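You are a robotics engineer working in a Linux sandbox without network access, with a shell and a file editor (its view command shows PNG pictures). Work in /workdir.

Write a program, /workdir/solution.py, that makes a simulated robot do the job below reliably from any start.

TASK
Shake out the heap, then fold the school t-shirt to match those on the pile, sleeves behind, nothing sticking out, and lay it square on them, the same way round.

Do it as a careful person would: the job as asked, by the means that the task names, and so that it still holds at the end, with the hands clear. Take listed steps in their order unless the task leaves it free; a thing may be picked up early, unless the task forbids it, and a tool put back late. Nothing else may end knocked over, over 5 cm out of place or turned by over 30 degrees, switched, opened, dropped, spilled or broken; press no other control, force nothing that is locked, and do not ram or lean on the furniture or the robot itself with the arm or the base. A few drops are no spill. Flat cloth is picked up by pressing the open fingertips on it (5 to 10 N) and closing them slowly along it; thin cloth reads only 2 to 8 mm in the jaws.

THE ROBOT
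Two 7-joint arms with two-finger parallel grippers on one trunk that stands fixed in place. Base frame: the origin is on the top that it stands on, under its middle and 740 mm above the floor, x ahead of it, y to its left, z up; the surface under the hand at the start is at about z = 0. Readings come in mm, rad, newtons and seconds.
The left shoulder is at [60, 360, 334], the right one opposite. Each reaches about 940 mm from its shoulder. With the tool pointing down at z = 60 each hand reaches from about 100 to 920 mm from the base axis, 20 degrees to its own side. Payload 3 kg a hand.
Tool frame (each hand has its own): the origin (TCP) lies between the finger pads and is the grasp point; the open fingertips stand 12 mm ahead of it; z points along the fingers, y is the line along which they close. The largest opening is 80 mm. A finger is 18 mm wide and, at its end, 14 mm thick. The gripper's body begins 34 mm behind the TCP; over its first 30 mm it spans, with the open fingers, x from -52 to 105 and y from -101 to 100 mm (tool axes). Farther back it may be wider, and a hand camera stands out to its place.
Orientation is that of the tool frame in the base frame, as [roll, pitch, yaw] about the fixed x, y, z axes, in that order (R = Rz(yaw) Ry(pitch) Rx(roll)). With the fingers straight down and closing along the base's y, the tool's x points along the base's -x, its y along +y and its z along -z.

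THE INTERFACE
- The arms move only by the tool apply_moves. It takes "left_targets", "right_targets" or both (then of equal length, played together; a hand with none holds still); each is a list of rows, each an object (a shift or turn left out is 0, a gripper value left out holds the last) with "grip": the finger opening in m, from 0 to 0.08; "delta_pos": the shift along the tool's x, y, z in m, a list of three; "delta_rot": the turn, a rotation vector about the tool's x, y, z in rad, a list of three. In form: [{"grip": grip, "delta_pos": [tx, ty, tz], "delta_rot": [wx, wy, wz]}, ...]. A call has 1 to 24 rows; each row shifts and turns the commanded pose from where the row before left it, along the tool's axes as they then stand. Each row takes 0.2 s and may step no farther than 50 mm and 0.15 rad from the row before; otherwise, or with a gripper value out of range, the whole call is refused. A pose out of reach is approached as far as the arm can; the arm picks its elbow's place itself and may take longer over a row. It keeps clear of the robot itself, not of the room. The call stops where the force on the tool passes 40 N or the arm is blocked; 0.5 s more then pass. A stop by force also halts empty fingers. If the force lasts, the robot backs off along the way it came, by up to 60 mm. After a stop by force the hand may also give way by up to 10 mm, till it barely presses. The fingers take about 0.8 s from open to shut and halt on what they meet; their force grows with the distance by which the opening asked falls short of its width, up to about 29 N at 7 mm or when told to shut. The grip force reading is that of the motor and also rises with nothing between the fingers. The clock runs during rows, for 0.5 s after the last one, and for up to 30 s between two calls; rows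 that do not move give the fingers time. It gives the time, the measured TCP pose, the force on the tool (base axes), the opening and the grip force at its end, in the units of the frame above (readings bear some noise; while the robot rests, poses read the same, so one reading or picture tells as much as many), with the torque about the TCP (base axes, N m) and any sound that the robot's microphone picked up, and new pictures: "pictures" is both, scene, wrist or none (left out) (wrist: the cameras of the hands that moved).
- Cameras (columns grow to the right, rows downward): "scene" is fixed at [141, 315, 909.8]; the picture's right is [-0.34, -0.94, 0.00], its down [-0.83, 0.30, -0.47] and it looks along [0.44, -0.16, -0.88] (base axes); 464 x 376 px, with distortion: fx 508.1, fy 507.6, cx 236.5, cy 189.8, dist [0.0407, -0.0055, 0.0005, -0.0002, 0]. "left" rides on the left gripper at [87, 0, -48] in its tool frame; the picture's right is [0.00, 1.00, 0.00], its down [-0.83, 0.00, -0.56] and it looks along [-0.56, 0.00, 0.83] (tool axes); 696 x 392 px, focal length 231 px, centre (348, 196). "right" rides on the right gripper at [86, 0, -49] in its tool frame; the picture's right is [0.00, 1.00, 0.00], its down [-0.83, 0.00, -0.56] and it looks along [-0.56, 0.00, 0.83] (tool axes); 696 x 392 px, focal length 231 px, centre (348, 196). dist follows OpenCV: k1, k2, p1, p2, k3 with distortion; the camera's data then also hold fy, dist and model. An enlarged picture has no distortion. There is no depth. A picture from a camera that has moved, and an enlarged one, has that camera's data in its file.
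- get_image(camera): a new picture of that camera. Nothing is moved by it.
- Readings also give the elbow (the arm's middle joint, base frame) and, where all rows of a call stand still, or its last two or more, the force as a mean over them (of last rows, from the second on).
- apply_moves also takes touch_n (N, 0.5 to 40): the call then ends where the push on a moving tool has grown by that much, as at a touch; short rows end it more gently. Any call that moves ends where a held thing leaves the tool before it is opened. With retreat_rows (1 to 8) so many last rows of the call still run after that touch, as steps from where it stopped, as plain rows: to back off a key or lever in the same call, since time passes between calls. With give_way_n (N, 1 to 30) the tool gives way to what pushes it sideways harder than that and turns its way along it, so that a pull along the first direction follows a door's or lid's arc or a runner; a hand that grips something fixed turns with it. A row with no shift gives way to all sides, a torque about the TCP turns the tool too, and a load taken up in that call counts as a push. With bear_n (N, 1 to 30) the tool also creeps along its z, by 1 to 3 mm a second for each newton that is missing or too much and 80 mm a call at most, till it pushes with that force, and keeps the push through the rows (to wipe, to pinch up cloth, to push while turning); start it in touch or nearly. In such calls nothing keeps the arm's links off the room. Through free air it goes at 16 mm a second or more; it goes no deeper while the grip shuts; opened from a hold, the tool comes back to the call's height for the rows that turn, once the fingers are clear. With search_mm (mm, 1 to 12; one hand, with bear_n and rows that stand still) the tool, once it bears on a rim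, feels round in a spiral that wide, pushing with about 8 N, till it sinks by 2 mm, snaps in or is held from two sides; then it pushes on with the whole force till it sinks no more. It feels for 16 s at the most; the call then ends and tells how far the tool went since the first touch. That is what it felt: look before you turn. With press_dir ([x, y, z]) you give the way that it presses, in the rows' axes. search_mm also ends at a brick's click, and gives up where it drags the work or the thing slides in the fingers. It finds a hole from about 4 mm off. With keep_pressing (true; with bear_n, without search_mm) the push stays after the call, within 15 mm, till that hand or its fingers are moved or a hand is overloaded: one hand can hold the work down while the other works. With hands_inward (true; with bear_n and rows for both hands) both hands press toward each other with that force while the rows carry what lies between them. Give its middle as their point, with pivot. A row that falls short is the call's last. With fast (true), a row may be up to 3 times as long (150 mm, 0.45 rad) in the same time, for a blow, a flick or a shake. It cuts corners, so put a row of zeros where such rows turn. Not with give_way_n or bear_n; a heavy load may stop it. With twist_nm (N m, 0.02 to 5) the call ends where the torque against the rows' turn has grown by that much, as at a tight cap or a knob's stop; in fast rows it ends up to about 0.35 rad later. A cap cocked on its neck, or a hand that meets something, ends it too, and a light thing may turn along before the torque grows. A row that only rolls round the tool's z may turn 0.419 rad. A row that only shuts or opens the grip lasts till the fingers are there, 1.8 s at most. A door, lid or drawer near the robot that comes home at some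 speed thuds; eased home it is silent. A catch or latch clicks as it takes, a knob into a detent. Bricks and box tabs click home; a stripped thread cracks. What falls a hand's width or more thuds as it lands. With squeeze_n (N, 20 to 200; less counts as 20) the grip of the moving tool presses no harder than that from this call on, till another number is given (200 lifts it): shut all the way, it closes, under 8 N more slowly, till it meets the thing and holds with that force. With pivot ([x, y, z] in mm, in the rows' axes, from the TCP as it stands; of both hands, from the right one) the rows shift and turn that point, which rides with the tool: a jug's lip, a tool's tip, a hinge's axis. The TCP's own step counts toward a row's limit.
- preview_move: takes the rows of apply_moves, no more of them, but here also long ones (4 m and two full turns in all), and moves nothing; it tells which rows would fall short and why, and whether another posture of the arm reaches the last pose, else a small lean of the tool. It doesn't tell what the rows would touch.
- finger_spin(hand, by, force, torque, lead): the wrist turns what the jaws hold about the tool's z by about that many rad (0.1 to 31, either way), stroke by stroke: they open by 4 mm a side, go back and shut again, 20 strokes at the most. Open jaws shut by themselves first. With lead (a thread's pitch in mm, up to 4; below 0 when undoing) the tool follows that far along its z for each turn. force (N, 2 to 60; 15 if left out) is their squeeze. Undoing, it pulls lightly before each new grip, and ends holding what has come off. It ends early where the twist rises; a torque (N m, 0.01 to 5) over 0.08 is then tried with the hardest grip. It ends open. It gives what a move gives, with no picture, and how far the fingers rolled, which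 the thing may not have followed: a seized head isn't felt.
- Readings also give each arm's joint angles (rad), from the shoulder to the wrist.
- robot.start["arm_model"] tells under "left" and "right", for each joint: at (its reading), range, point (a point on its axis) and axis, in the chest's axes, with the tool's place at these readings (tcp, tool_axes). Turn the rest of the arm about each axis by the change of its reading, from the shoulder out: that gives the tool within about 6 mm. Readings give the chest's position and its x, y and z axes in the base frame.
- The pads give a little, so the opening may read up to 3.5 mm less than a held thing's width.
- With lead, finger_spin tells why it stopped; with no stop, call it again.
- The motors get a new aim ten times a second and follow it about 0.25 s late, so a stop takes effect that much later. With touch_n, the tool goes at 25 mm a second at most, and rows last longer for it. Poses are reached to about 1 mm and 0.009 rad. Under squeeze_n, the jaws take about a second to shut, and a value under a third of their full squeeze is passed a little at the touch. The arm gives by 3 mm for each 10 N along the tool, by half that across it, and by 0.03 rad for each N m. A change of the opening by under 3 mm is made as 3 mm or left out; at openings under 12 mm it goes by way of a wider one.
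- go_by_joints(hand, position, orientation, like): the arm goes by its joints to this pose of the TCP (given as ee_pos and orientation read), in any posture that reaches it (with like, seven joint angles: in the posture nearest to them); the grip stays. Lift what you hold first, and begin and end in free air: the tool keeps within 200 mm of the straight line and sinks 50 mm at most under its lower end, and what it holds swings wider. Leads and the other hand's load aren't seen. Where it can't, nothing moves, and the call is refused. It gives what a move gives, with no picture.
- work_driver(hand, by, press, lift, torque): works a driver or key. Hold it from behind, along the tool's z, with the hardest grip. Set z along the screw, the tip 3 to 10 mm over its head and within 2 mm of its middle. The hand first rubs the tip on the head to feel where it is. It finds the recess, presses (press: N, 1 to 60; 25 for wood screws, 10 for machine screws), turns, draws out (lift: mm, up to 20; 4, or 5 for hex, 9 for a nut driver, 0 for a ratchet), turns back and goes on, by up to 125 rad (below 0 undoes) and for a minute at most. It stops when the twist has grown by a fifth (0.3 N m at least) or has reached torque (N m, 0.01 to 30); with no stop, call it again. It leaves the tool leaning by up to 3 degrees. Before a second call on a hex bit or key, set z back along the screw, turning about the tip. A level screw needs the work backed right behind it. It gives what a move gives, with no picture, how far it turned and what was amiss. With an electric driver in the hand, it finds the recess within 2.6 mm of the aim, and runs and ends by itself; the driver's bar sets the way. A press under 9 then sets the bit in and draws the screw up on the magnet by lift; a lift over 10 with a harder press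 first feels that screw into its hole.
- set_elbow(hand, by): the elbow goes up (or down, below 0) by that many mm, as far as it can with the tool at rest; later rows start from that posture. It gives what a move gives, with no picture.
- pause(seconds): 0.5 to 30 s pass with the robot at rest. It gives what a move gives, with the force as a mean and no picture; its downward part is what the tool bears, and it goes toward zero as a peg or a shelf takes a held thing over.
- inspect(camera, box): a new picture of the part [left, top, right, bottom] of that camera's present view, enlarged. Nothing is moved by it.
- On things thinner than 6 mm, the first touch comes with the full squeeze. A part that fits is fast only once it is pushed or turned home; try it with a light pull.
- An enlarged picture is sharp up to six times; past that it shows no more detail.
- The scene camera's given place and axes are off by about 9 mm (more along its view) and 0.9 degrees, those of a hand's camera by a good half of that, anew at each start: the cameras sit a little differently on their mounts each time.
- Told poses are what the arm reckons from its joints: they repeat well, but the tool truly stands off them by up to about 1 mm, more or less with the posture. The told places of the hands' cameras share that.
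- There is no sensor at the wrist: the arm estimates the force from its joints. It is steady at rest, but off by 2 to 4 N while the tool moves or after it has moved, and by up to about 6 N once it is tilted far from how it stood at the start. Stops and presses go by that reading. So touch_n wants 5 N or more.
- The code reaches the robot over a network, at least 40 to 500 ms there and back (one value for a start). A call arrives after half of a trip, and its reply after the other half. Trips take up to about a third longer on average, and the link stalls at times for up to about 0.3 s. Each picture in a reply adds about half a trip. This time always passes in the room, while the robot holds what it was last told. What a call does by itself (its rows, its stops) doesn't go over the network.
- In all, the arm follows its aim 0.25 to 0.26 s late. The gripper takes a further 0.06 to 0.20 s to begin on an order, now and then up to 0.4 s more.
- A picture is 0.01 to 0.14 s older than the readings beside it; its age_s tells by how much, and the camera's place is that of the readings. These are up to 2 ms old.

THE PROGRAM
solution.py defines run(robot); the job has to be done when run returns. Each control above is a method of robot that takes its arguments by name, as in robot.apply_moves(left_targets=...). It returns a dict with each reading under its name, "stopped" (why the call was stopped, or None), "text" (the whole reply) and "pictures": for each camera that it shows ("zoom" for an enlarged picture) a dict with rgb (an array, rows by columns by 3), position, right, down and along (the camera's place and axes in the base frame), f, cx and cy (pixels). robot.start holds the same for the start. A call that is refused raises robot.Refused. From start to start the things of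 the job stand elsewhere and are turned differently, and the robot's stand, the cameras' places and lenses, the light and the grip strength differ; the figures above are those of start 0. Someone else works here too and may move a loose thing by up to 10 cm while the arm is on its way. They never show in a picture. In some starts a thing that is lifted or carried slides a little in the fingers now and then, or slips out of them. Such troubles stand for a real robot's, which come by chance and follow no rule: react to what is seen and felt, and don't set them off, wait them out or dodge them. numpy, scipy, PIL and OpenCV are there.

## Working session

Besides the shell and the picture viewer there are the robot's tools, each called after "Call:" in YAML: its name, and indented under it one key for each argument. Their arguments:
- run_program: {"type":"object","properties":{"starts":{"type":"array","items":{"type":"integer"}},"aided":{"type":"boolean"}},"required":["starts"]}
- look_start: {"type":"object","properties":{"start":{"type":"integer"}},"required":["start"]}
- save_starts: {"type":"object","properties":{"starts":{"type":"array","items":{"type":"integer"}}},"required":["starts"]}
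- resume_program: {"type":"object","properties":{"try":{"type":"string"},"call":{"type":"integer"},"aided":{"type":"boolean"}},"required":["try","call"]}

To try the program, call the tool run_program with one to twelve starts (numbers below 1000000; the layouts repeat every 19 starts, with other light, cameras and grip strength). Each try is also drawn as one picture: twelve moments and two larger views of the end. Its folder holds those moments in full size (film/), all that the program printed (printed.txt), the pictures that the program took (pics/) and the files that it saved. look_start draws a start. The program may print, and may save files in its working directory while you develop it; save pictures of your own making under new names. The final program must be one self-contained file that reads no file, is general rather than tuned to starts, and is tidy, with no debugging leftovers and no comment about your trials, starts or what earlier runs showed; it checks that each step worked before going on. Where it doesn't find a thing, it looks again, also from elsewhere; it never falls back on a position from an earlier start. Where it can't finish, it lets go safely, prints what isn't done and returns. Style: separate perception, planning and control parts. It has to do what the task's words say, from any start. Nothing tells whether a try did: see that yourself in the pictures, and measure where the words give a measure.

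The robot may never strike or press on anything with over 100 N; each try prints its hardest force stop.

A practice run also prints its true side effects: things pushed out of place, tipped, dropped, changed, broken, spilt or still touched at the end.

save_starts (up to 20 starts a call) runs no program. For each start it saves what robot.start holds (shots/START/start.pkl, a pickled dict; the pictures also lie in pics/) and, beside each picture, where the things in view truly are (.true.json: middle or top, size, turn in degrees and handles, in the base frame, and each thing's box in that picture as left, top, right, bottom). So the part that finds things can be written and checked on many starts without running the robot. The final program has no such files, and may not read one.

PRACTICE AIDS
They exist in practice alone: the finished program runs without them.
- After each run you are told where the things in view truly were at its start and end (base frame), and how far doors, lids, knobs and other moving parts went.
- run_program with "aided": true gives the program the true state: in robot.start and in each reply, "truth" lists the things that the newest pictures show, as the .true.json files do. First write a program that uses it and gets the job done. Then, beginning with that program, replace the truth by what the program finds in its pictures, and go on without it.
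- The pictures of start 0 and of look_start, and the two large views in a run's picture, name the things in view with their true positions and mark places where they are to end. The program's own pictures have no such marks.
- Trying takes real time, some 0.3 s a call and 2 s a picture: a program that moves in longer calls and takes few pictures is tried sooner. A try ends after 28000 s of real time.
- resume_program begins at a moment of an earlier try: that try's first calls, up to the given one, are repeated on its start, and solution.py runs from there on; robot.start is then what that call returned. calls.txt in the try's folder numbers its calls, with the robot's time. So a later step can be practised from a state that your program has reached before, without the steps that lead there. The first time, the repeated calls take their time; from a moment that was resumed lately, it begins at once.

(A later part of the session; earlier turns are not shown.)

```bash
cd /workdir; cat src/d_arm.py src/e_plan.py
```

```text
# ------------------------------------------------------------------ planning
# A hand's pose is [x, y, z, yaw, lean, sway]. At yaw 0 the fingers close along y and the camera is on
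# the near side; a lean above 0 tips the fingers toward the arm's own foot, a sway above 0 to its left.

TOUCH = 15.0        # height of the tool point with the fingertips on flat cloth
HOVER = 75.0        # how far above its grip a hand waits
CRUISE = 170.0      # height from which an empty hand passes over the cloth and the pile
CLEAR = 370.0       # and over whatever stands beside the table
# Room is left for furniture at the table's rim and for things on it: how far they reach over the rim, and how high.
SURROUNDS = ((22.0, 170.0), (-45.0, 340.0))
TRUNK_RADIUS, FOOT_RADIUS = 40.0, 95.0
HAND_BALLS = np.array([[0, 0, -12, 25], [0, 0, -78, 48], [0, 62, -72, 42], [0, -62, -72, 42],
                       [72, 0, -66, 38], [0, 0, -140, 50]], float)
# Along a forearm, which bows out to its left: the share of the way to the elbow, the bow and the radius.
FOREARM_BALLS = np.array([[0, 0, 62], [0, 62, 66], [0.25, 62, 66], [0.25, 10, 52], [0.5, 35, 72], [0.75, 0, 70], [1, 0, 85]])
HAND_CORNERS = np.array([[x, y, -36] for x in (-32, 32) for y in (-101, -50, 50, 101)]
                        + [[105, 25, -34], [105, -25, -34], [-52, 0, -34]], float)
FINGERTIPS = np.array([[9, 33, 12], [-9, 33, 12], [9, -33, 12], [-9, -33, 12]], float)
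BOARD_RIM = 28.0    # the board under the pile shows by this much


def pose(point, z, yaw, lean=0.0):
    return np.array([point[0], point[1], z, yaw, lean, 0.0], float)


def shifted(key, shift=(0.0, 0.0), up=0.0, turn=0.0):
    return key + np.r_[shift, up, turn, 0, 0]


def at_height(key, z):
    return shifted(key, up=z - key[2])


def fill_in(keys, parts=3):
    """A list of poses with more poses between its neighbours."""
    keys = np.asarray(keys)
    steps = np.arange(parts)[:, None] / parts
    between = keys[..., :-1, None, :] * (1 - steps) + keys[..., 1:, None, :] * steps
    return np.concatenate([between.reshape(*keys.shape[:-2], -1, 6), keys[..., -1:, :]], -2)


class Arm:
    """An arm held in the upright plane through its tool point."""

    def __init__(self, start, hand):
        model = start["arm_model"][hand]
        axes, chest = np.array(start["chest axes"]), np.array(start["chest position"])
        point, axis = np.array(model["point"]) @ axes + chest, np.array(model["axis"]) @ axes
        upper, fore = point[3] - point[1], point[4] - point[3]
        to_tool = np.array(model["tcp"]) @ axes + chest - point[4]
        self.shoulder = point[0]
        self.upper, self.fore = norm(upper), norm(fore)
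        self.cranks = np.arccos([abs(upper @ axis[2]) / self.upper, abs(fore @ axis[4]) / self.fore])
        self.length = abs(to_tool @ axis[6])
        self.offset = np.sqrt(to_tool @ to_tool - self.length ** 2)
        self.sense = np.sign(axis[0, 2])
        self.low, self.high = np.array(model["range"]).T

    def azimuth(self, points):
        return heading(np.asarray(points)[..., :2] - self.shoulder[:2])

    def radius(self, points):
        return norm(np.asarray(points)[..., :2] - self.shoulder[:2])

    def at(self, azimuth, radius, z, lean=0.0):
        return pose(self.shoulder[:2] + radius * unit(azimuth), z, azimuth, lean)

    def tipped(self, key, toward):
        """The pose with the fingers tipped toward a level vector, by its length in rad."""
        ahead, left = Frame(np.zeros(2), self.azimuth(key)).local(toward)
        return key + [0, 0, 0, 0, -ahead, left]

    def wrist(self, poses, extra=0.0):
        """The wrist's azimuth, and how far it stands out from the shoulder and above it, with an extra lean."""
        lean, sway = poses[..., 4] + extra, poses[..., 5]
        length = self.length * np.cos(sway)
        ahead, left = self.radius(poses) + length * np.sin(lean), -self.length * np.sin(sway)
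        return (self.azimuth(poses) + np.arctan2(left, ahead), np.hypot(ahead, left) - self.offset * np.cos(lean),
                poses[..., 2] - self.shoulder[2] + length * np.cos(lean) + self.offset * np.sin(lean))

    def eased(self, poses):
        """The poses, leaned just as much more as the arm needs to reach them with ease."""
        poses = np.array(poses, float)
        extra = np.arange(70) // 2 * 0.03 * (-1) ** np.arange(70)
        _, out, up = self.wrist(poses[..., None, :], extra)
        span = np.hypot(out, up)
        easy = (span > np.interp(poses[..., 2:3], [25, 100], [216, 232])) & (span < 695) & (out > 150)
        poses[..., 4] += extra[easy.argmax(-1)]
        return poses

    def rotation(self, poses):
        azimuth, flat = self.azimuth(poses).reshape(-1, 1), poses.reshape(-1, 6)
        turns = Rotation.from_euler("ZYX", np.c_[azimuth, flat[:, 4:]]) * Rotation.from_euler("z", flat[:, 3:4] - azimuth)
        return (turns.as_matrix() * [-1, 1, -1]).reshape(*poses.shape[:-1], 3, 3)

    def pose_of(self, position, rotation):
        azimuth = self.azimuth(position)
        upright = Rotation.from_euler("z", -azimuth) * Rotation.from_matrix(rotation * [-1, 1, -1])
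        lean, sway, yaw = upright.as_euler("YXZ")
        return np.r_[position, wrap(azimuth + yaw), lean, sway]

    def joints(self, poses):
        azimuth, out, up = self.wrist(poses)
        span, a, b = np.hypot(out, up), self.upper, self.fore
        at_shoulder = np.arccos(np.clip((a * a + span ** 2 - b * b) / (2 * a * span), -1, 1))
        at_elbow = np.arccos(np.clip((a * a + b * b - span ** 2) / (2 * a * b), -1, 1))
        lift = np.arctan2(out, up) - at_shoulder - self.cranks[0]
        bend = self.cranks.sum() + np.pi - at_elbow
        roll = wrap(self.sense * (azimuth - poses[..., 3]), (self.low[6] + self.high[6]) / 2)
        zero = np.zeros_like(lift)
        return np.stack([self.sense * azimuth, lift, zero, bend, zero, np.pi - lift - bend + poses[..., 4], roll], -1)

    def reach_slack(self, poses):
        """How far the poses are from the limits of the arm, roughly in mm."""
        joints = self.joints(poses)
        span = np.hypot(*self.wrist(poses)[1:])
        turning = np.minimum(joints - self.low, self.high - joints)[..., [0, 1, 5, 6]].min(-1)
        return np.minimum(np.minimum(3 * (span - 210), 3 * (705 - span)), 150 * (turning - 0.08))

    def on_hand(self, poses, points):
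        return poses[..., None, :3] + np.einsum("...ij,kj->...ki", self.rotation(poses), points)

    def balls(self, poses):
        """Balls that cover the hand (first) and the arm: centres and radii."""
        azimuth, *reach = self.wrist(poses)
        radial = unit(azimuth)

        def in_plane(out, up):
            return self.shoulder + np.concatenate([out[..., None] * radial, up[..., None]], -1)

        slope = self.joints(poses)[..., 1] + self.cranks[0]
        elbow = in_plane(self.upper * np.sin(slope), self.upper * np.cos(slope))
        wrist = in_plane(*reach)
        flange = poses[..., :3] - self.length * self.rotation(poses)[..., 2]
        aside = np.cross([0, 0, 1], in_plane(np.ones_like(slope), 0 * slope) - self.shoulder)
        forearm = [wrist + share * (elbow - wrist) + bow * aside for share, bow, _ in FOREARM_BALLS]
        links = [flange, *forearm, (2 * elbow + self.shoulder) / 3, (elbow + 2 * self.shoulder) / 3]
        centres = np.concatenate([self.on_hand(poses, HAND_BALLS[:, :3]), np.stack(links, -2)], -2)
        return centres, np.r_[HAND_BALLS[:, 3], 48, FOREARM_BALLS[:, 2], 72, 72]


@dataclass
class Room:
    """What the arms and the cloth have to keep clear of."""
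    arms: dict
    table: Box = None
    pile: Box = None

    def feet(self):
        return [arm.shoulder[:2] for arm in self.arms.values()]

    def free(self, points):
        """How far points of the table are from its rim and from all that stands on it."""
        gaps = [-self.table.distance(points) - 15, self.pile.distance(points) - BOARD_RIM, norm(points) - TRUNK_RADIUS]
        return np.min(gaps + [norm(points - foot) - FOOT_RADIUS for foot in self.feet()], 0)

    def slack(self, hand, poses):
        """How much room one arm has to spare in these poses, the other arm aside."""
        arm = self.arms[hand]
        centres, radii = arm.balls(poses)
        gaps = [arm.reach_slack(poses), (norm(centres[..., :2]) - radii).min(-1) - TRUNK_RADIUS]
        for other in self.arms.values():
            count = len(HAND_BALLS) if other is arm else len(radii)
            away = centres[..., :count, :] - other.shoulder
            away[..., 2] = np.maximum(away[..., 2], 0)
            gaps.append((norm(away) - radii[:count]).min(-1) - FOOT_RADIUS)
        corners = arm.on_hand(poses, HAND_CORNERS)
        gaps.append(2 * (corners[..., 2].min(-1) - 20))
        if self.table is not None:
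            inside = -self.table.distance(centres[..., :2])
            for over, height in SURROUNDS:
                away = np.stack([inside - over, centres[..., 2] - height])
                gaps.append((np.hypot(*np.maximum(away, 0)) + np.minimum(away.max(0), 0) - radii).min(-1))
        if self.pile is not None:
            gaps.append(np.maximum(self.pile.distance(corners[..., :2]) - 12, 2 * (corners[..., 2] - PILE_TOP - 4)).min(-1))
            tips = arm.on_hand(poses, FINGERTIPS)
            gaps.append(np.maximum(self.pile.distance(tips[..., :2]) - BOARD_RIM, tips[..., 2] + 20 - PILE_TOP).min(-1))
        return np.min(gaps, 0)

    def gap(self, left, right, give=0.0):
        """The room between the two arms in these poses.

        All but the hands may overlap by the give, as the robot then swings its elbows aside.
        """
        (a, radii), (b, _) = self.arms["left"].balls(left), self.arms["right"].balls(right)
        links = np.arange(len(radii)) > len(HAND_BALLS)
        radii = radii + np.where(links, 10, 4)
        give = give * (links[:, None] | links)
        gaps = norm(a[..., :, None, :] - b[..., None, :, :]) - radii[:, None] - radii
        return np.maximum(gaps, (gaps + give) / (1 + give / 25)).min((-1, -2))

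    def path_slack(self, hand, paths):
        """The least slack along each path, given by its key poses; also the paths filled in."""
        arm = self.arms[hand]
        dense = arm.eased(fill_in(paths))
        slack = self.slack(hand, dense).min(-1)
        jumps = np.abs(np.diff(arm.joints(dense)[..., [0, 6]], axis=-2)).max((-1, -2)) > np.pi
        uneven = (np.abs(arm.rotation(dense)[..., 2, 1]) > 0.05) | (np.abs(dense[..., 4]) > 0.3)
        tipped = (uneven & (dense[..., 2] < TOUCH + 4)).any(-1)
        return np.where(jumps | tipped, np.minimum(slack, -50), slack), dense

    def parked(self, hand):
        arm = self.arms[hand]
        return arm.at(0.7 * np.sign(arm.shoulder[1]), 380, 420)

    def choose(self, options, enough=25.0, give=18.0, keep=7):
        """From each working hand's (cost, key poses) options, the best that can be done together.

        Gives (merit, {hand: key poses}), or None. A hand without options stays parked.
        """
        count = len(next(iter(options.values()))[0][1])
        short = {}
        for hand in HANDS:
            costs, paths = map(np.array, zip(*options.get(hand, [(0.0, [self.parked(hand)] * count)])))
            slack, dense = self.path_slack(hand, paths)
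            costs = costs + 60 * np.abs(dense[..., 4] * (dense[..., 2] < 24)).max(-1)
            best = [k for k in np.argsort(costs - np.minimum(slack, enough))[:40] if slack[k] > 0][:keep]
            if not best:
                return None
            short[hand] = costs[best], slack[best], dense[best], paths[best]
        (cost_l, slack_l, dense_l, _), (cost_r, slack_r, dense_r, _) = short["left"], short["right"]
        slack = np.minimum(self.gap(dense_l[:, None], dense_r[None], give).min(-1), np.minimum.outer(slack_l, slack_r))
        merit = np.where(slack > 0, np.minimum(slack, enough) - np.add.outer(cost_l, cost_r), -np.inf)
        if not np.isfinite(merit.max()):
            return None
        picks = dict(zip(HANDS, np.unravel_index(merit.argmax(), merit.shape)))
        return merit.max(), {hand: short[hand][3][picks[hand]] for hand in options}

    def swing(self, hand, start, goal, height, count=7):
        """Key poses of an empty hand: up to a height, round its own foot, and down to the goal."""
        arm = self.arms[hand]
        ends = np.array([start, goal])
        if norm(start[:2] - goal[:2]) > 20:
            ends[:, 2] = np.maximum(ends[:, 2], height)
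        polar = np.c_[arm.azimuth(ends), arm.radius(ends), ends[:, 2], ends[:, 4], arm.joints(ends)[:, 6]]
        steps = np.linspace(polar[0], polar[1], count)
        keys = np.array([arm.at(*step[:4]) for step in steps])
        keys[:, 3] -= arm.sense * steps[:, 4]
        lowered = [np.linspace(key, at_height(key, end[2]), 3)[1:] for key, end in ((keys[0], start), (keys[-1], goal))]
        return np.concatenate([lowered[0][::-1], keys, lowered[1]])

    def routes(self, start, goal, spare):
        """Ways for both empty hands from start to goal, with their slack, the simplest first."""
        park = {hand: self.parked(hand) for hand in HANDS}
        stops = [[]]
        for one, other in (HANDS, HANDS[::-1]):
            stops.append([{one: goal[one], other: start[other]}])
        for one, other in (HANDS, HANDS[::-1]):
            stops.append([{one: start[one], other: park[other]}, {one: goal[one], other: park[other]}])
        for first, last in itertools.product(HANDS, HANDS):
            stops.append([{**start, first: park[first]}, park, {**goal, last: park[last]}])
        for between, height in itertools.product(stops, (CRUISE, CLEAR)):
            stations = [start, *between, goal]
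            paths = {hand: np.concatenate([self.swing(hand, a[hand], b[hand], height) for a, b in zip(stations, stations[1:])])
                     for hand in HANDS}
            eased = {hand: self.arms[hand].eased(paths[hand]) for hand in HANDS}
            slacks = np.array([self.gap(eased["left"], eased["right"])] + [self.slack(h, eased[h]) for h in HANDS])
            yield (slacks.min(1) - np.minimum(slacks[:, [0, -1]].min(1) - 4, [spare, 8, 8])).min(), paths

    def route(self, start, goal, wary):
        tried = []
        for slack, paths in self.routes(start, goal, 80 if wary else 25):
            if slack > 0:
                return paths
            tried.append((slack, paths))
        slack, paths = max(tried, key=lambda pair: pair[0])
        if slack < -25:
            raise Trouble("no clear way for the arms")
        return paths


# An action gives each working hand its key poses: over the cloth, down on it, shut on it,
# the way that it carries the cloth, and last its two poses after letting go.

HANG_ONE = 570.0                        # height at which the shirt hangs free from one point
DROP_ENDS, DROP_SLEEVES, DROP_HEM, DROP_SHOULDERS = 385.0, 325.0, 425.0, 385.0     # how far it hangs down from two points
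SWEET_SPOT = np.array([400.0, 0.0])     # where both hands work most easily
SIDES = (1, -1)                         # left and right


@dataclass
class Grip:
    """Where the fingers are to meet, and the heading in which the outer one scoops."""
    point: np.ndarray
    inward: float
    leeway: float = 0.8
    opening: float = 40.0
    height: float = TOUCH

    def starts(self):
        """The ways to take it, as (cost, first three key poses)."""
        offsets = np.linspace(-self.leeway, self.leeway, 2 * int(np.ceil(self.leeway / 0.27)) + 1)
        for offset, flip in itertools.product(offsets, (0, np.pi)):
            closing = self.inward + offset
            yaw, open_at = closing - np.pi / 2 + flip, self.point - unit(closing) * self.opening / 2
            yield 14 * abs(offset), [pose(open_at, self.height + HOVER, yaw), pose(open_at, self.height, yaw), pose(self.point, self.height, yaw)]


def part(action, first, last=None):
    return {hand: keys[first:last] for hand, keys in action.items()}


def opening_for(keys):
    return 2 * norm(keys[2, :2] - keys[1, :2])


def edge_grip(point, direction, depth=26.0, **more):
    return Grip(point + depth * unit(direction), direction, **more)


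def side_grip(frame, point, side, **more):
    """A grip straight in from the left or right edge of cloth that lies along a frame."""
    return edge_grip(frame.world(point), frame.angle - side * np.pi / 2, **more)


def risen(key):
    return shifted(key, up=HOVER)


def best_plan(plans):
    return max(filter(None, plans), key=lambda plan: plan[0], default=None)


def first_plan(plans):
    return next(filter(None, plans), None)


def places(room, footprint, angles, pinches=(), count=60):
    """Frames in which a footprint lies free and given (hand, point)s are in easy reach, best first."""
    ticks = np.arange(-300, 301, 15)
    shifts = np.stack(np.meshgrid(ticks, ticks), -1).reshape(-1, 2)
    found = []
    for cost, angle in angles:
        turned = Frame(np.zeros(2), angle)
        origins = SWEET_SPOT + shifts - turned.world(np.mean(footprint, 0))
        spare = room.free(origins[:, None] + turned.world(footprint)).min(-1)
        for hand, point in pinches:
            points = origins + turned.world(point)
            spare = np.min([spare, room.arms[hand].radius(points) - 275, room.free(points) - 45,
                            -room.table.distance(points) - 75], 0)
        merit = np.minimum(spare, 25) - cost - 0.03 * norm(shifts)
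        found += [(merit[k], Frame(origins[k], angle)) for k in np.argsort(-merit)[:150]]
    frames = []
    for _, frame in sorted(found, key=lambda pair: -pair[0]):
        if all(norm(frame.origin - f.origin) + 200 * abs(frame.angle - f.angle) > 22 for f in frames):
            frames.append(frame)
            yield frame
            if len(frames) == count:
                return


def around(angle, most=0.6):
    return [(25 * abs(offset), angle + offset) for offset in np.arange(-most, most + 0.01, 0.15)]


def plan_trail(room, grip, toward):
    """Lift the shirt by one point, so that it hangs out, and trail it down toward the left (+1) or right."""
    footprint = [(x, y) for x in (0, -130, -260, -390, -500) for y in (-85, 85)]
    plans = []
    for hand in HANDS:
        if not 275 < room.arms[hand].radius(grip.point) < 780:
            continue
        first, last = HANDS[::toward]
        pinches = [(first, (0, 0)), (last, (-470, 80)), (last, (-470, -80))]
        for frame in places(room, footprint, around(toward * np.pi / 2), pinches, count=8):
            start, end = frame.world([-HANG_ONE + 20, 0]), frame.origin
            options = []
            for cost, keys in grip.starts():
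                lifted = pose(grip.point, 480, keys[0][3]) if grip.height > PILE_TOP else pose((2 * grip.point + SWEET_SPOT) / 3, 300, keys[0][3])
                for yaw in wrap(frame.angle + np.arange(4) * np.pi / 2, keys[0][3]):
                    way = [lifted, pose((start + SWEET_SPOT) / 2, HANG_ONE, yaw), pose(start, HANG_ONE - 20, yaw), pose(end, 28, yaw)]
                    options.append((cost + 2 * abs(yaw - keys[0][3]), keys + way + [risen(way[-1])]))
            plans.append(room.choose({hand: options}))
            if plans[-1]:
                break
    return best_plan(plans)


def stroked(key, toward, by):
    """Key poses in which the opened fingers stroke on over a turned-up edge, to lay it down, and rise."""
    swept = shifted(key, by * unit(heading(toward)), 12)
    return [swept, risen(swept)]


def lay_keys(frame, across, yaw, drop, inset=0.0):
    """One hand's way from where the shirt hangs free to where it is laid; the lower end is dragged a little."""
    keys = [pose(frame.world([x, across]), z, yaw) for x, z in ((-drop - 20, drop + 35), (-drop + 60, drop - 45), (-130, 145))]
    down, closing = pose(frame.world([0, across - np.sign(across) * inset]), 24, yaw), unit(yaw + np.pi / 2)
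    return keys + [down] + stroked(down, closing * np.sign(closing @ (down[:2] - frame.world([-150, 0]))), 20)


def plan_hang(room, grips, frame, width, drop, inset=0.0):
    """Lift the shirt by two points, the first ending on the frame's left, and lay it in that frame."""
    span, middle = grips[0].point - grips[1].point, (grips[0].point + grips[1].point) / 2
    hang = frame.world([-0.7 * drop, 0])
    plans = []
    for hands in (HANDS, HANDS[::-1]):
        natural = -np.pi / 2 + np.pi * (hands != HANDS)
        first, last = wrap(heading(span) + natural), wrap(frame.angle + np.pi / 2 + natural)
        if max(abs(first), abs(last)) > 2.1:
            continue
        turn, options = last - first, {}
        for hand, grip, side in zip(hands, grips, SIDES):
            options[hand] = []
            for cost, keys in grip.starts():
                carried = keys[0][3] + turn
                for extra in [0.0] + [wrap(frame.angle + flip - carried) for flip in (0, np.pi)]:
                    way = [pose(middle + (hang - middle) * t + side * unit(heading(span) + turn * t) * norm(span) / 2,
                                z, keys[0][3] + (turn + extra) * t)
                           for t, z in ((0, 110), (0.3, 270), (0.65, 400), (1, drop + 60))]
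                    way += lay_keys(frame, side * width / 2, carried + extra, drop, inset)
                    options[hand].append((cost + 3 * abs(extra), keys + way))
        plan = room.choose(options)
        plans.append(plan and (plan[0] - 4 * abs(turn), plan[1]))
    return best_plan(plans)


def plan_spread(room, pairs, angle, drop):
    """Hang the shirt from one of these pairs of grips and lay it out along a heading; gives the action and its frame."""
    away = np.cos(angle) > 0
    footprint = [(x, side * y) for x, y in ((20, 235 if away else 185), (-150, 170), (-0.9 * drop, 165)) for side in SIDES]
    pinches = [(hand, (x, side * np.cos(angle) * y)) for x, y in ((-275, 140), (0, 225))[:1 + away] for hand, side in zip(HANDS, SIDES)]
    width = max(norm(pairs[0][0].point - pairs[0][1].point), 440)
    for frame in places(room, footprint, around(angle), pinches, count=14):
        plan = best_plan(plan_hang(room, pair, frame, width, drop, inset=0 if away else 50) for pair in pairs)
        if plan:
            return *plan, frame, drop
    return None


def plan_lay(room, holding, frame, width, drop):
    """The way down for a shirt that hangs from both hands, as near to the frame as they can."""
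    across = frame.local([holding[hand][:2] for hand in HANDS])[:, 1]
    sides = np.sign(across - across.mean())
    for back, inset, narrower in sorted(itertools.product((0, 15, 30, 60, 100), (0, 20, 40, 70), (0, 50, 150)), key=lambda c: 2 * c[0] + c[1] + c[2]):
        nearer = Frame(frame.world([-back, 0]), frame.angle)
        plan = room.choose({hand: [(0.0, [holding[hand]] + lay_keys(nearer, side * (width - narrower) / 2, holding[hand][3], drop, inset))]
                            for hand, side in zip(HANDS, sides)})
        if plan:
            return plan[1]
    raise Trouble("no room to lay the shirt down")


def plan_set_down(room, poses, holding):
    """Ways to lower what hangs from the hands, if possible over the free middle of the table."""
    held = np.mean([poses[hand] for hand in holding], 0)
    for share in (1.0, 0.7, 0.4) if held[2] > CRUISE else ():
        moved = {hand: shifted(here, share * (SWEET_SPOT + [0, 60] - held[:2])) for hand, here in poses.items()}
        plan = room.choose({hand: [(0.0, [poses[hand], key, at_height(key, 45 if hand in holding else key[2])])] for hand, key in moved.items()})
        if plan:
            return plan[1]
    floors = {hand: 45 + PILE_TOP * (room.pile.distance(poses[hand][:2]) < 110) for hand in holding}
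    return {hand: [at_height(poses[hand], min(poses[hand][2], floors[hand]))] for hand in holding}


def plan_look(room, point, height, hands):
    """A pose from which one hand's camera looks down on a point; the first of the hands that is near enough."""
    for hand in sorted(hands, key=lambda hand: max(room.arms[hand].radius(point), 640)):
        arm = room.arms[hand]
        for radius in np.arange(max(arm.radius(point) + 40, 300), 280, -20):
            key = arm.at(arm.azimuth(point), radius, height, 0.45)
            if arm.reach_slack(key) > 35 and room.choose({hand: [(0.0, [key, key])]}):
                return hand, key
    raise Trouble("no pose to look from")


def plan_sightings(room, hand, point):
    """Poses from which a hand's camera sees a point from different sides and heights."""
    arm = room.arms[hand]
    keys = [shifted(arm.at(arm.azimuth(point) + aside, arm.radius(point) + out, z, lean), turn=turn)
            for aside, out, z, turn, lean in ((0.0, 90, 250, 0.0, 0.5), (0.45, 110, 390, -1.5, 0.0), (0.0, 60, 440, 0.0, 0.45),
                                              (-0.45, 110, 400, 1.4, 0.0), (0.0, 170, 420, 2.4, -0.2))]
    return [key for key in keys if room.choose({hand: [(0.0, [key, key])]})]
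```

```bash
cd /workdir; cat src/f_fold.py src/g_control.py
```

```text
# The shirt is folded face down, hem away from the robot: first each side onto the back, then the collar end
# onto the hem, which turns the front up. That packet is hung from its open end and laid on the pile.

HEM_GRIP = 20.0         # how far from the hem the shirt is taken at its corners
SHOULDER_GRIP = 150.0   # how far from its middle the shirt is taken at its shoulders
HANDS_APART = 134.0     # how near the hands may come, side by side
BEND = 22.0             # the length of cloth that the last fold takes up
BITE = 40.0             # how much of each layer the fingers need to lift the packet
TILT = 0.22             # lets one finger reach the table while the other stands on the packet
APART = 0.13            # how far hands that work side by side lean away from each other


def plan_hang_near(room, grips, frame, drop):
    """Hang the shirt from two grips and lay it in a frame, or as near to that as the hands can."""
    for ahead, left in ((0, 0), (-10, 0), (10, 0), (-10, 20), (-10, -20), (-25, 0)):
        near = Frame(frame.world([ahead, left]), frame.angle)
        plan = plan_hang(room, grips, near, norm(grips[0].point - grips[1].point), drop)
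        if plan:
            return plan[0] - abs(ahead), plan[1], near
    return None


def plan_by_hem(room, shirt, face, place):
    """Hang the shirt from the corners of its hem and lay it out, face down if its face is known."""
    grips = [edge_grip(shirt.hem.world(shirt.corner(side)), shirt.hem.angle + np.pi + side * np.pi / 4, depth=30, leeway=np.pi / 4)
             for side in SIDES[::-face or int(np.sign(np.cos(shirt.hem.angle)))]]
    return plan_hang_near(room, grips, Frame(place.world([-HEM_GRIP, 0]), place.angle), DROP_HEM)


def plan_by_shoulders(room, neck, face, place, patch=None):
    """Hang the shirt from its shoulders and lay it out face down."""
    back = 0.45 * SHOULDER_GRIP - 19
    grips = []
    for side in SIDES[::face]:
        point = neck.world([back, side * SHOULDER_GRIP])
        grips.append(edge_grip(patch.nearest(point) if patch else point, neck.angle - side * 0.4, depth=24, leeway=1.08))
    return plan_hang_near(room, grips, Frame(place.world([back + 22 - FULL_LENGTH, 0]), place.angle + np.pi), DROP_SHOULDERS)


def arc(key, end, rise, sweep, roundness=1.0):
    """Key poses that carry an edge over a fold, set it down at the end point and stroke on over it."""
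    t, span = np.linspace(0, 1, 9)[1:], end - key[:3]
    shares = roundness * (1 - np.cos(np.pi * t)) / 2 + (1 - roundness) * t
    keys = [shifted(key, span[:2] * share, span[2] * share + rise * up) for share, up in zip(shares, np.sin(np.pi * t))]
    return keys + stroked(keys[-1], span, sweep)


def plan_side_fold(room, shirt, side, line):
    """Fold one side onto the back, so far from the shirt's axis, by a point near the hem and by the sleeve.

    Fingers that close along the edge gather in cloth from farther inside, so they have less far to go.
    A hand may lean, to keep clear of what lies beside the shirt.
    """
    hem, corner, sleeve = shirt.hem, shirt.corner(side), shirt.sleeve(side)
    back = HEM_GRIP - min(corner[0], 0)
    sleeve = [sleeve[0] + 8, side * shirt.reach(side, -sleeve[0] - 8)]
    at_hem = [(0.0, side_grip(hem, (-back, side * max(shirt.reach(side, back + 6), abs(corner[1]))), side, depth=24, leeway=0.5, opening=36))]
    at_sleeve = [(0.2 * (depth - 26), side_grip(hem, sleeve, side, depth=depth, leeway=np.pi / 2, opening=40))
                 for depth in np.arange(26, max(abs(sleeve[1]) - 170, 27), 18)]
    plans = []
    for hands in (HANDS, HANDS[::-1]):
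        options = {hand: [] for hand in hands}
        for hand, grips, pull in zip(hands, (at_hem, at_sleeve), (6.0, 0.0)):
            for extra, grip in grips:
                back, out = hem.local(grip.point)
                for cost, keys in grip.starts():
                    ahead = unit(keys[0][3])
                    along = abs(ahead @ hem.axes[1])
                    end = np.r_[hem.world([back + pull, 2 * side * line - out + side * 45 * along ** 2]), 25]
                    keys += arc(keys[2], end, 0.4 * norm(end[:2] - grip.point), 25.0 * (pull + extra > 0 or along > 0.5))
                    options[hand] += [(cost + extra - 30 * abs(tip), [room.arms[hand].tipped(key, tip * ahead) for key in keys])
                                      for tip in (0.0, 0.2, -0.2)]
        plans.append(room.choose(options, 15))
    return best_plan(plans)


def side_by_side(left, right):
    """Two places across a strip, moved apart as far as the hands need."""
    return np.array([left, right]) + np.array(SIDES) * max(HANDS_APART - left + right, 0) / 2


def plan_half_fold(room, strip, size):
    """Turn the collar end of the strip over onto the hem end, so that the packet gets this size.

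    Where it would lie too near the table's rim to be picked up, the hands first rise high enough to drag the hem in.
    Their wrists lean apart, and away from the foot of an arm that stands near the shoulders.
    """
    hem = strip.hem
    fold = size[0] + 16 - strip.length
    across = side_by_side(*(side * min(strip.reach(side, strip.length - 55) - 16, 80.0) for side in SIDES))
    backs = [max(strip.end(y), 4 - strip.length) + 28 for y in across]
    aside = np.sign(hem.world([backs[0], 0])[1]) * hem.axes[1]
    packets = ((drag, Box(Frame(hem.world([fold - drag + size[0] / 2, 0]), hem.angle), size)) for drag in range(-24, 100, 12))
    needed = next((drag for drag, packet in packets if plan_lift(room, packet, size[0], strip.length)), None)
    for spare, lean in itertools.product((24, 12, 0) if needed is not None else (), (0, 0.12, 0.24)):
        drag = np.clip(needed + spare, 0, 100)
        options = {hand: [] for hand in HANDS}
        for (hand, arm), side, back, y in zip(room.arms.items(), SIDES, backs, across):
            start, end = hem.world([[back - drag, y], [2 * fold - back - drag, y]])
            for cost, keys in Grip(hem.world([back, y]), hem.angle, leeway=0.27, opening=42, height=TOUCH + 5).starts():
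                keys.append(shifted(keys[2], up=12 + 9.7 * drag ** (2 / 3)))
                leaning = [arm.tipped(key, lean * aside + TILT / 2 * hem.axes[0]) for key in keys]
                for sweep, tip in ((52, 0.0), (52, 0.25), (40, 0.25), (25, 0.25)):
                    way = arc(pose(start, 30, keys[2][3]), np.r_[end, 36], 0.42 * norm(end - start), sweep, 0.0)[2:]
                    way = [arm.tipped(key, [tip * share, -APART * side] @ hem.axes) for key, share in zip(way, np.clip(np.linspace(0, 1.4, 8), 0, 1))]
                    options[hand].append((cost + drag / 10 - sweep / 2 + 8 * tip + 15 - spare / 2, leaning + way))
        plan = room.choose(options, 15, give=30)
        if plan:
            return *plan, drag, fold
    return None


def plan_lift(room, packet, top, length):
    """Take all layers of a packet at its open end and hang it over the pile; gives also how far it hangs down.

    Its upper half is so long, of a strip of this length.
    """
    frame, pile, half = packet.frame, room.pile.frame, packet.size[0] / 2
    opening = np.clip(2 * half + BITE - min(top - 10, length - BEND - top), 44, 78)
    drop = 2 * half - opening + 6
    turn, high, options = wrap(pile.angle - frame.angle), PILE_TOP + drop + 55, {}
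    for (hand, arm), side, y in zip(room.arms.items(), SIDES, side_by_side(*(side * (packet.size[1] / 2 - 22) for side in SIDES))):
        options[hand] = []
        for cost, keys in Grip(frame.world([half - opening, y]), frame.angle + np.pi, leeway=0, opening=opening, height=TOUCH + 8).starts():
            last = pose(pile.world([20, y]), high, keys[2][3] + turn)
            keys += [at_height(keys[2] + share * (last - keys[2]), z) for share, z in ((0.02, 70), (0.14, 160), (0.33, high))]
            keys = [arm.tipped(key, [-TILT, -APART * side] @ frame.axes) for key in keys]
            options[hand] += [(cost + 10 * back, keys + [arm.tipped(last, [-back, -APART * side] @ pile.axes)]) for back in (0, 0.3, 0.6)]
    plan = room.choose(options, 15, give=40)
    return plan and (*plan, drop)


def folding_place(room, size):
    """The frame for the hem of the flat shirt that leaves the hands most room for all folds, even if it lands a little off."""
    def shirt_at(hem, ahead):
        return Shirt(None, Frame(hem.world([ahead, 0]), hem.angle), FLAT_WIDTH)

    planners = [lambda hem: plan_side_fold(room, shirt_at(hem, 12), -1, size[1] / 2),
                lambda hem: plan_side_fold(room, shirt_at(hem, 0), 1, size[1] / 2),
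                lambda hem: plan_by_shoulders(room, Frame(hem.world([40 - FULL_LENGTH, 0]), hem.angle), -1, hem)]
    pinches = [("left", (0, 135)), ("right", (0, -135)), ("left", (-400, 78)), ("right", (-400, -78))]
    rated = []
    for hem in places(room, FLAT_SHIRT[::25], around(0.0, 0.3), pinches, count=50):
        merits = [plan[0] for plan in itertools.takewhile(bool, (planner(hem) for planner in planners))]
        if len(merits) == len(planners):
            rated.append((min(merits) + 0.1 * sum(merits) - 30 * abs(hem.angle) + min(room.free(hem.world(FLAT_SHIRT)).min(), 15), hem))
        if len(rated) == 8:
            break
    for _, hem in sorted(rated, key=lambda pair: -pair[0]):
        if plan_half_fold(room, shirt_at(hem, 8), size):
            return hem
    raise Trouble("no room on the table to lay the shirt out")


def plan_lay_on_pile(room, holding, length, drop):
    """Ways to set the hanging packet's fold on the near end of the pile and lay it down from there, best first.

    Near the fold the hands tip their fingers toward it and toward each other, to make room for the arms.
    """
    pile, half, plans = room.pile.frame, length / 2, []
    across = pile.local([holding[hand][:2] for hand in HANDS])[:, 1]
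    for short, tips in itertools.product((8, 22, 36), itertools.product((0.2, 0.4, 0.6), (0.0, 0.2, 0.4))):
        heel = short - half
        way = [(heel, drop + 48, 1.0), (heel, drop + 16, 1.0), (heel + 0.2 * drop, 0.88 * drop + 20, 1.0),
               (0.6 * drop - half, 0.63 * drop + 30, 0.7), (0.87 * drop - half, 0.34 * drop + 34, 0.3), (drop - half, 38, 0.0)]
        options = {hand: [] for hand in HANDS}
        for (hand, y, tip), back in itertools.product(zip(HANDS, across, tips), (0.0, 0.3, 0.6, 0.85)):
            keys = [room.arms[hand].tipped(pose(pile.world([x, y]), PILE_TOP + z, holding[hand][3]),
                                           [-back * share, -np.sign(y) * tip * max(share, 0.6)] @ pile.axes) for x, z, share in way]
            options[hand].append((short / 3 + 3 * back + 6 * tip, [holding[hand]] + keys + stroked(keys[-1], pile.axes[0], 52)))
        plans.append(room.choose(options, 25, 60))
    return [{hand: keys[1:] for hand, keys in ways.items()} for _, ways in sorted(filter(None, plans), key=lambda plan: -plan[0])]


# ------------------------------------------------------------------- control

SINK = 0.8


class Hands:
    """Moves the two hands and checks what comes of it."""

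    def __init__(self, robot, room):
        self.robot, self.room, self.reading = robot, room, robot.start
        self.shut = set()
        self.mounts = dict.fromkeys(HANDS, np.zeros(6))

    def send(self, control, **arguments):
        try:
            self.reading = getattr(self.robot, control)(**arguments)
        except self.robot.Refused as refusal:
            raise Trouble(f"refused: {refusal}") from refusal
        return self.reading

    def placed(self, hand):
        turn = Rotation.from_euler("xyz", self.reading[hand + "_orientation"]).as_matrix()
        return np.array(self.reading[hand + "_ee_pos"], float), turn

    def pose(self, hand):
        return self.room.arms[hand].pose_of(*self.placed(hand))

    def poses(self):
        return {hand: self.pose(hand) for hand in HANDS}

    def width(self, hand):
        return self.reading[hand + "_grip_width"]

    def rows(self, paths, step, turn_step=0.13):
        """Rows that take the hands through their key poses together."""
        keys = {}
        for hand, path in paths.items():
            here = self.pose(hand)
            here[3] = wrap(here[3], path[0][3])
            keys[hand] = np.array([here, *path])
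        gaps = np.max([np.maximum(norm(np.diff(k[:, :3], axis=0)) / step, np.abs(np.diff(k[:, 3:], axis=0)).max(-1) / turn_step)
                       for k in keys.values()], 0)
        elapsed = np.r_[0, np.cumsum(np.maximum(gaps, 1e-6))]
        ticks = np.linspace(0, elapsed[-1], int(np.ceil(elapsed[-1])) + 1)[1:]
        moves = {}
        for hand, k in keys.items():
            arm = self.room.arms[hand]
            dense = arm.eased(np.stack([np.interp(ticks, elapsed, column) for column in k.T], -1))
            position, turn = self.placed(hand)
            turns = np.concatenate([[turn], arm.rotation(dense)])
            moves[hand] = (turns, np.diff([position, *dense[:, :3]], axis=0),
                           Rotation.from_matrix(turns[:-1].transpose(0, 2, 1) @ turns[1:]).as_rotvec())
        parts = np.ceil(np.max([norm(move[2]) for move in moves.values()], 0) / 0.145 + 1e-9).astype(int)
        return {hand: [{"delta_pos": list(shift @ start @ Rotation.from_rotvec(spin * k / n).as_matrix() / n / 1000),
                        "delta_rot": list(spin / n)}
                       for start, shift, spin, n in zip(*move, parts) for k in range(n)]
                for hand, move in moves.items()}

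    def follow(self, paths, step=45.0, opening=None):
        """Go through the key poses, and check that the hands arrive."""
        rows = self.rows(paths, step)
        for hand, width in (opening or {}).items():
            rows[hand][0]["grip"] = width / 1000
        for first in range(0, len(next(iter(rows.values()))), 24):
            reply = self.send("apply_moves", **{hand + "_targets": r[first:first + 24] for hand, r in rows.items()})
            if reply["stopped"] or "out of reach" in reply["text"]:
                break
        if any(norm(self.placed(hand)[0] - path[-1][:3]) > 12 for hand, path in paths.items()):
            raise Trouble(reply["stopped"] or "a hand fell short of its way")

    def could_follow(self, paths, step):
        """Whether the robot itself finds the way in reach."""
        rows = self.rows(paths, step)
        try:
            return "fall short" not in self.robot.preview_move(**{hand + "_targets": r[:24] for hand, r in rows.items()})["text"]
        except self.robot.Refused:
            return False

    def wandered(self):
        """The hands whose elbows have left the arm's upright plane."""
        offs = {hand: np.abs(self.reading[hand + "_joint angles"] - arm.joints(self.pose(hand))) for hand, arm in self.room.arms.items()}
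        return [hand for hand, off in offs.items() if off[2] > 0.9 or off[4] > 1.2]

    def straighten(self):
        """Bring such arms back into their plane; their hands must be empty."""
        for hand in self.wandered():
            arm = self.room.arms[hand]
            with contextlib.suppress(Trouble):
                if self.pose(hand)[2] < CRUISE:
                    self.follow({hand: [at_height(self.pose(hand), CRUISE + 10)]})
                here = arm.eased(self.pose(hand))
                self.send("go_by_joints", hand=hand, position=list(here[:3]), like=list(arm.joints(here)),
                          orientation=list(Rotation.from_matrix(arm.rotation(here)).as_euler("xyz")))

    def travel(self, goal, opening=None):
        """Take the empty hands to their poses; a hand without one is parked."""
        goal = {hand: goal.get(hand, self.room.parked(hand)) for hand in HANDS}
        for attempt in range(3):
            self.straighten()
            try:
                return self.follow(self.room.route(self.poses(), goal, wary=attempt > 0), opening=opening)
            except Trouble:
                if attempt == 2:
                    raise
                if attempt == 1:
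                    self.separate()

    def separate(self):
        """Swing each empty hand a little to its own side, out of the other's way."""
        for hand, arm in self.room.arms.items():
            here = self.pose(hand)
            aside = 0.3 * np.sign(arm.shoulder[1])
            key = pose(arm.at(arm.azimuth(here) + aside, min(arm.radius(here), 480), 0), max(here[2], CRUISE), here[3] + aside)
            with contextlib.suppress(Trouble):
                self.follow({hand: [at_height(here, key[2]), key]})

    def scoop(self, action):
        """Press the open fingertips on the cloth and draw the outer one in to the inner one, along the table."""
        self.follow({hand: [shifted(keys[1], up=up) for up in (25, 6)] for hand, keys in action.items()})
        steps, rows = int(max(map(opening_for, action.values())) / 12 + 1), {}
        for hand, keys in action.items():
            turn, opening = self.placed(hand)[1], opening_for(keys) / 1000
            level = turn[:, 1] * np.sign(turn[:, 1] @ (keys[2] - keys[1])[:3]) * [1, 1, -SINK]
            closing = [{"grip": opening * share, "delta_pos": list(level @ turn * opening / 2 / steps)} for share in np.linspace(1, 0, steps + 1)[1:]]
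            rows[hand + "_targets"] = [{"grip": opening}] * (3 + 2 * (steps > 4)) + closing + [{"grip": 0.0, "delta_pos": [1e-5, 0, 0]}] * 2
        self.shut |= set(action)
        self.send("apply_moves", bear_n=6.5, **rows)

    def approach(self, action, one_by_one):
        """Bring the open hands over the cloth, their arms upright."""
        goal, opening = {hand: keys[0] for hand, keys in action.items()}, {hand: opening_for(keys) for hand, keys in action.items()}
        if one_by_one:
            self.travel({"left": at_height(goal["left"], CRUISE + 10)})
        self.travel(goal, opening)
        if set(self.wandered()) & set(action):
            self.travel(goal, opening)

    def pinch(self, action, one_by_one=False):
        """Take hold of the cloth; a hand that gets too little of it tries once more, a little farther in."""
        self.approach(action, one_by_one)
        self.scoop(action)
        again = {hand: keys + 0.4 * (keys[2] - keys[1]) * [1, 1, 0, 0, 0, 0] for hand, keys in action.items() if not self.holds(hand, 1.75)}
        if again:
            self.follow({hand: [shifted(self.pose(hand), up=8)] for hand in again})
            self.let_go(again, max(map(opening_for, again.values())))
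            self.scoop(again)
        self.check_hold(action)

    def holds(self, hand, least=0.8):
        return least < self.width(hand) < 25

    def check_hold(self, hands):
        if not all(map(self.holds, hands)):
            raise Trouble("no cloth between the fingers")

    def carry(self, paths, step=45.0):
        self.follow(paths, step)
        self.check_hold(paths)

    def shake(self, hands, stroke, times=2):
        """Flick the held shirt to and fro along a vector."""
        rows = {}
        for hand in hands:
            local = np.asarray(stroke) @ self.placed(hand)[1] / 1000
            rows[hand + "_targets"] = [{"delta_pos": list(local * way)} for way in (1, -1) * times + (0, 0)]
        self.send("apply_moves", fast=True, **rows)
        self.check_hold(hands)

    def stretch(self, most):
        """Draw the hands apart till the cloth is taut between them; gives their distance."""
        span = self.placed("left")[0] - self.placed("right")[0]
        count = int(np.clip(np.ceil((most - norm(span)) / 40), 1, 24))
        step = span / norm(span) * max(most - norm(span), 2) / 2000 / count
        self.send("apply_moves", touch_n=5, **{
            hand + "_targets": [{"delta_pos": list(side * step @ self.placed(hand)[1])}] * count
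            for hand, side in zip(HANDS, (1, -1))})
        self.check_hold(HANDS)
        return norm(self.placed("left")[0] - self.placed("right")[0])

    def open(self, hands, opening):
        self.send("apply_moves", **{hand + "_targets": [{"grip": opening / 1000}] for hand in hands})
        self.shut -= set(hands)

    def let_go(self, hands, opening=36.0):
        """Open the fingers and lift them clear."""
        self.open(hands, opening)
        poses = {hand: self.pose(hand) for hand in hands}
        low = {hand: [shifted(here, up=25), risen(here)] for hand, here in poses.items() if here[2] < CRUISE - 45}
        if low:
            self.follow(low, 30)

    def set_down(self):
        """After a mishap, lower whatever is still held and let go of it."""
        holding = [hand for hand in self.shut if self.holds(hand)]
        if holding:
            with contextlib.suppress(Trouble):
                self.follow(plan_set_down(self.room, self.poses(), holding))
        self.let_go(HANDS, 50)

    def picture(self, hand):
        return corrected(self.robot.get_image(camera=hand)["pictures"][hand], self.mounts[hand])

    def close_up(self, hand, picture, points, z, margin=25.0):
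        """An enlarged picture of the part of a view that holds these points."""
        corners = np.concatenate([points + margin * unit(k * np.pi / 2) for k in range(4)])
        column, row, _ = project(picture, corners, z)
        rows, columns = picture["rgb"].shape[:2]
        box = np.clip([column.min(), row.min(), column.max(), row.max()], 0, [columns, rows] * 2)
        return corrected(self.robot.inspect(camera=hand, box=[int(v) for v in box])["pictures"]["zoom"], self.mounts[hand])
```

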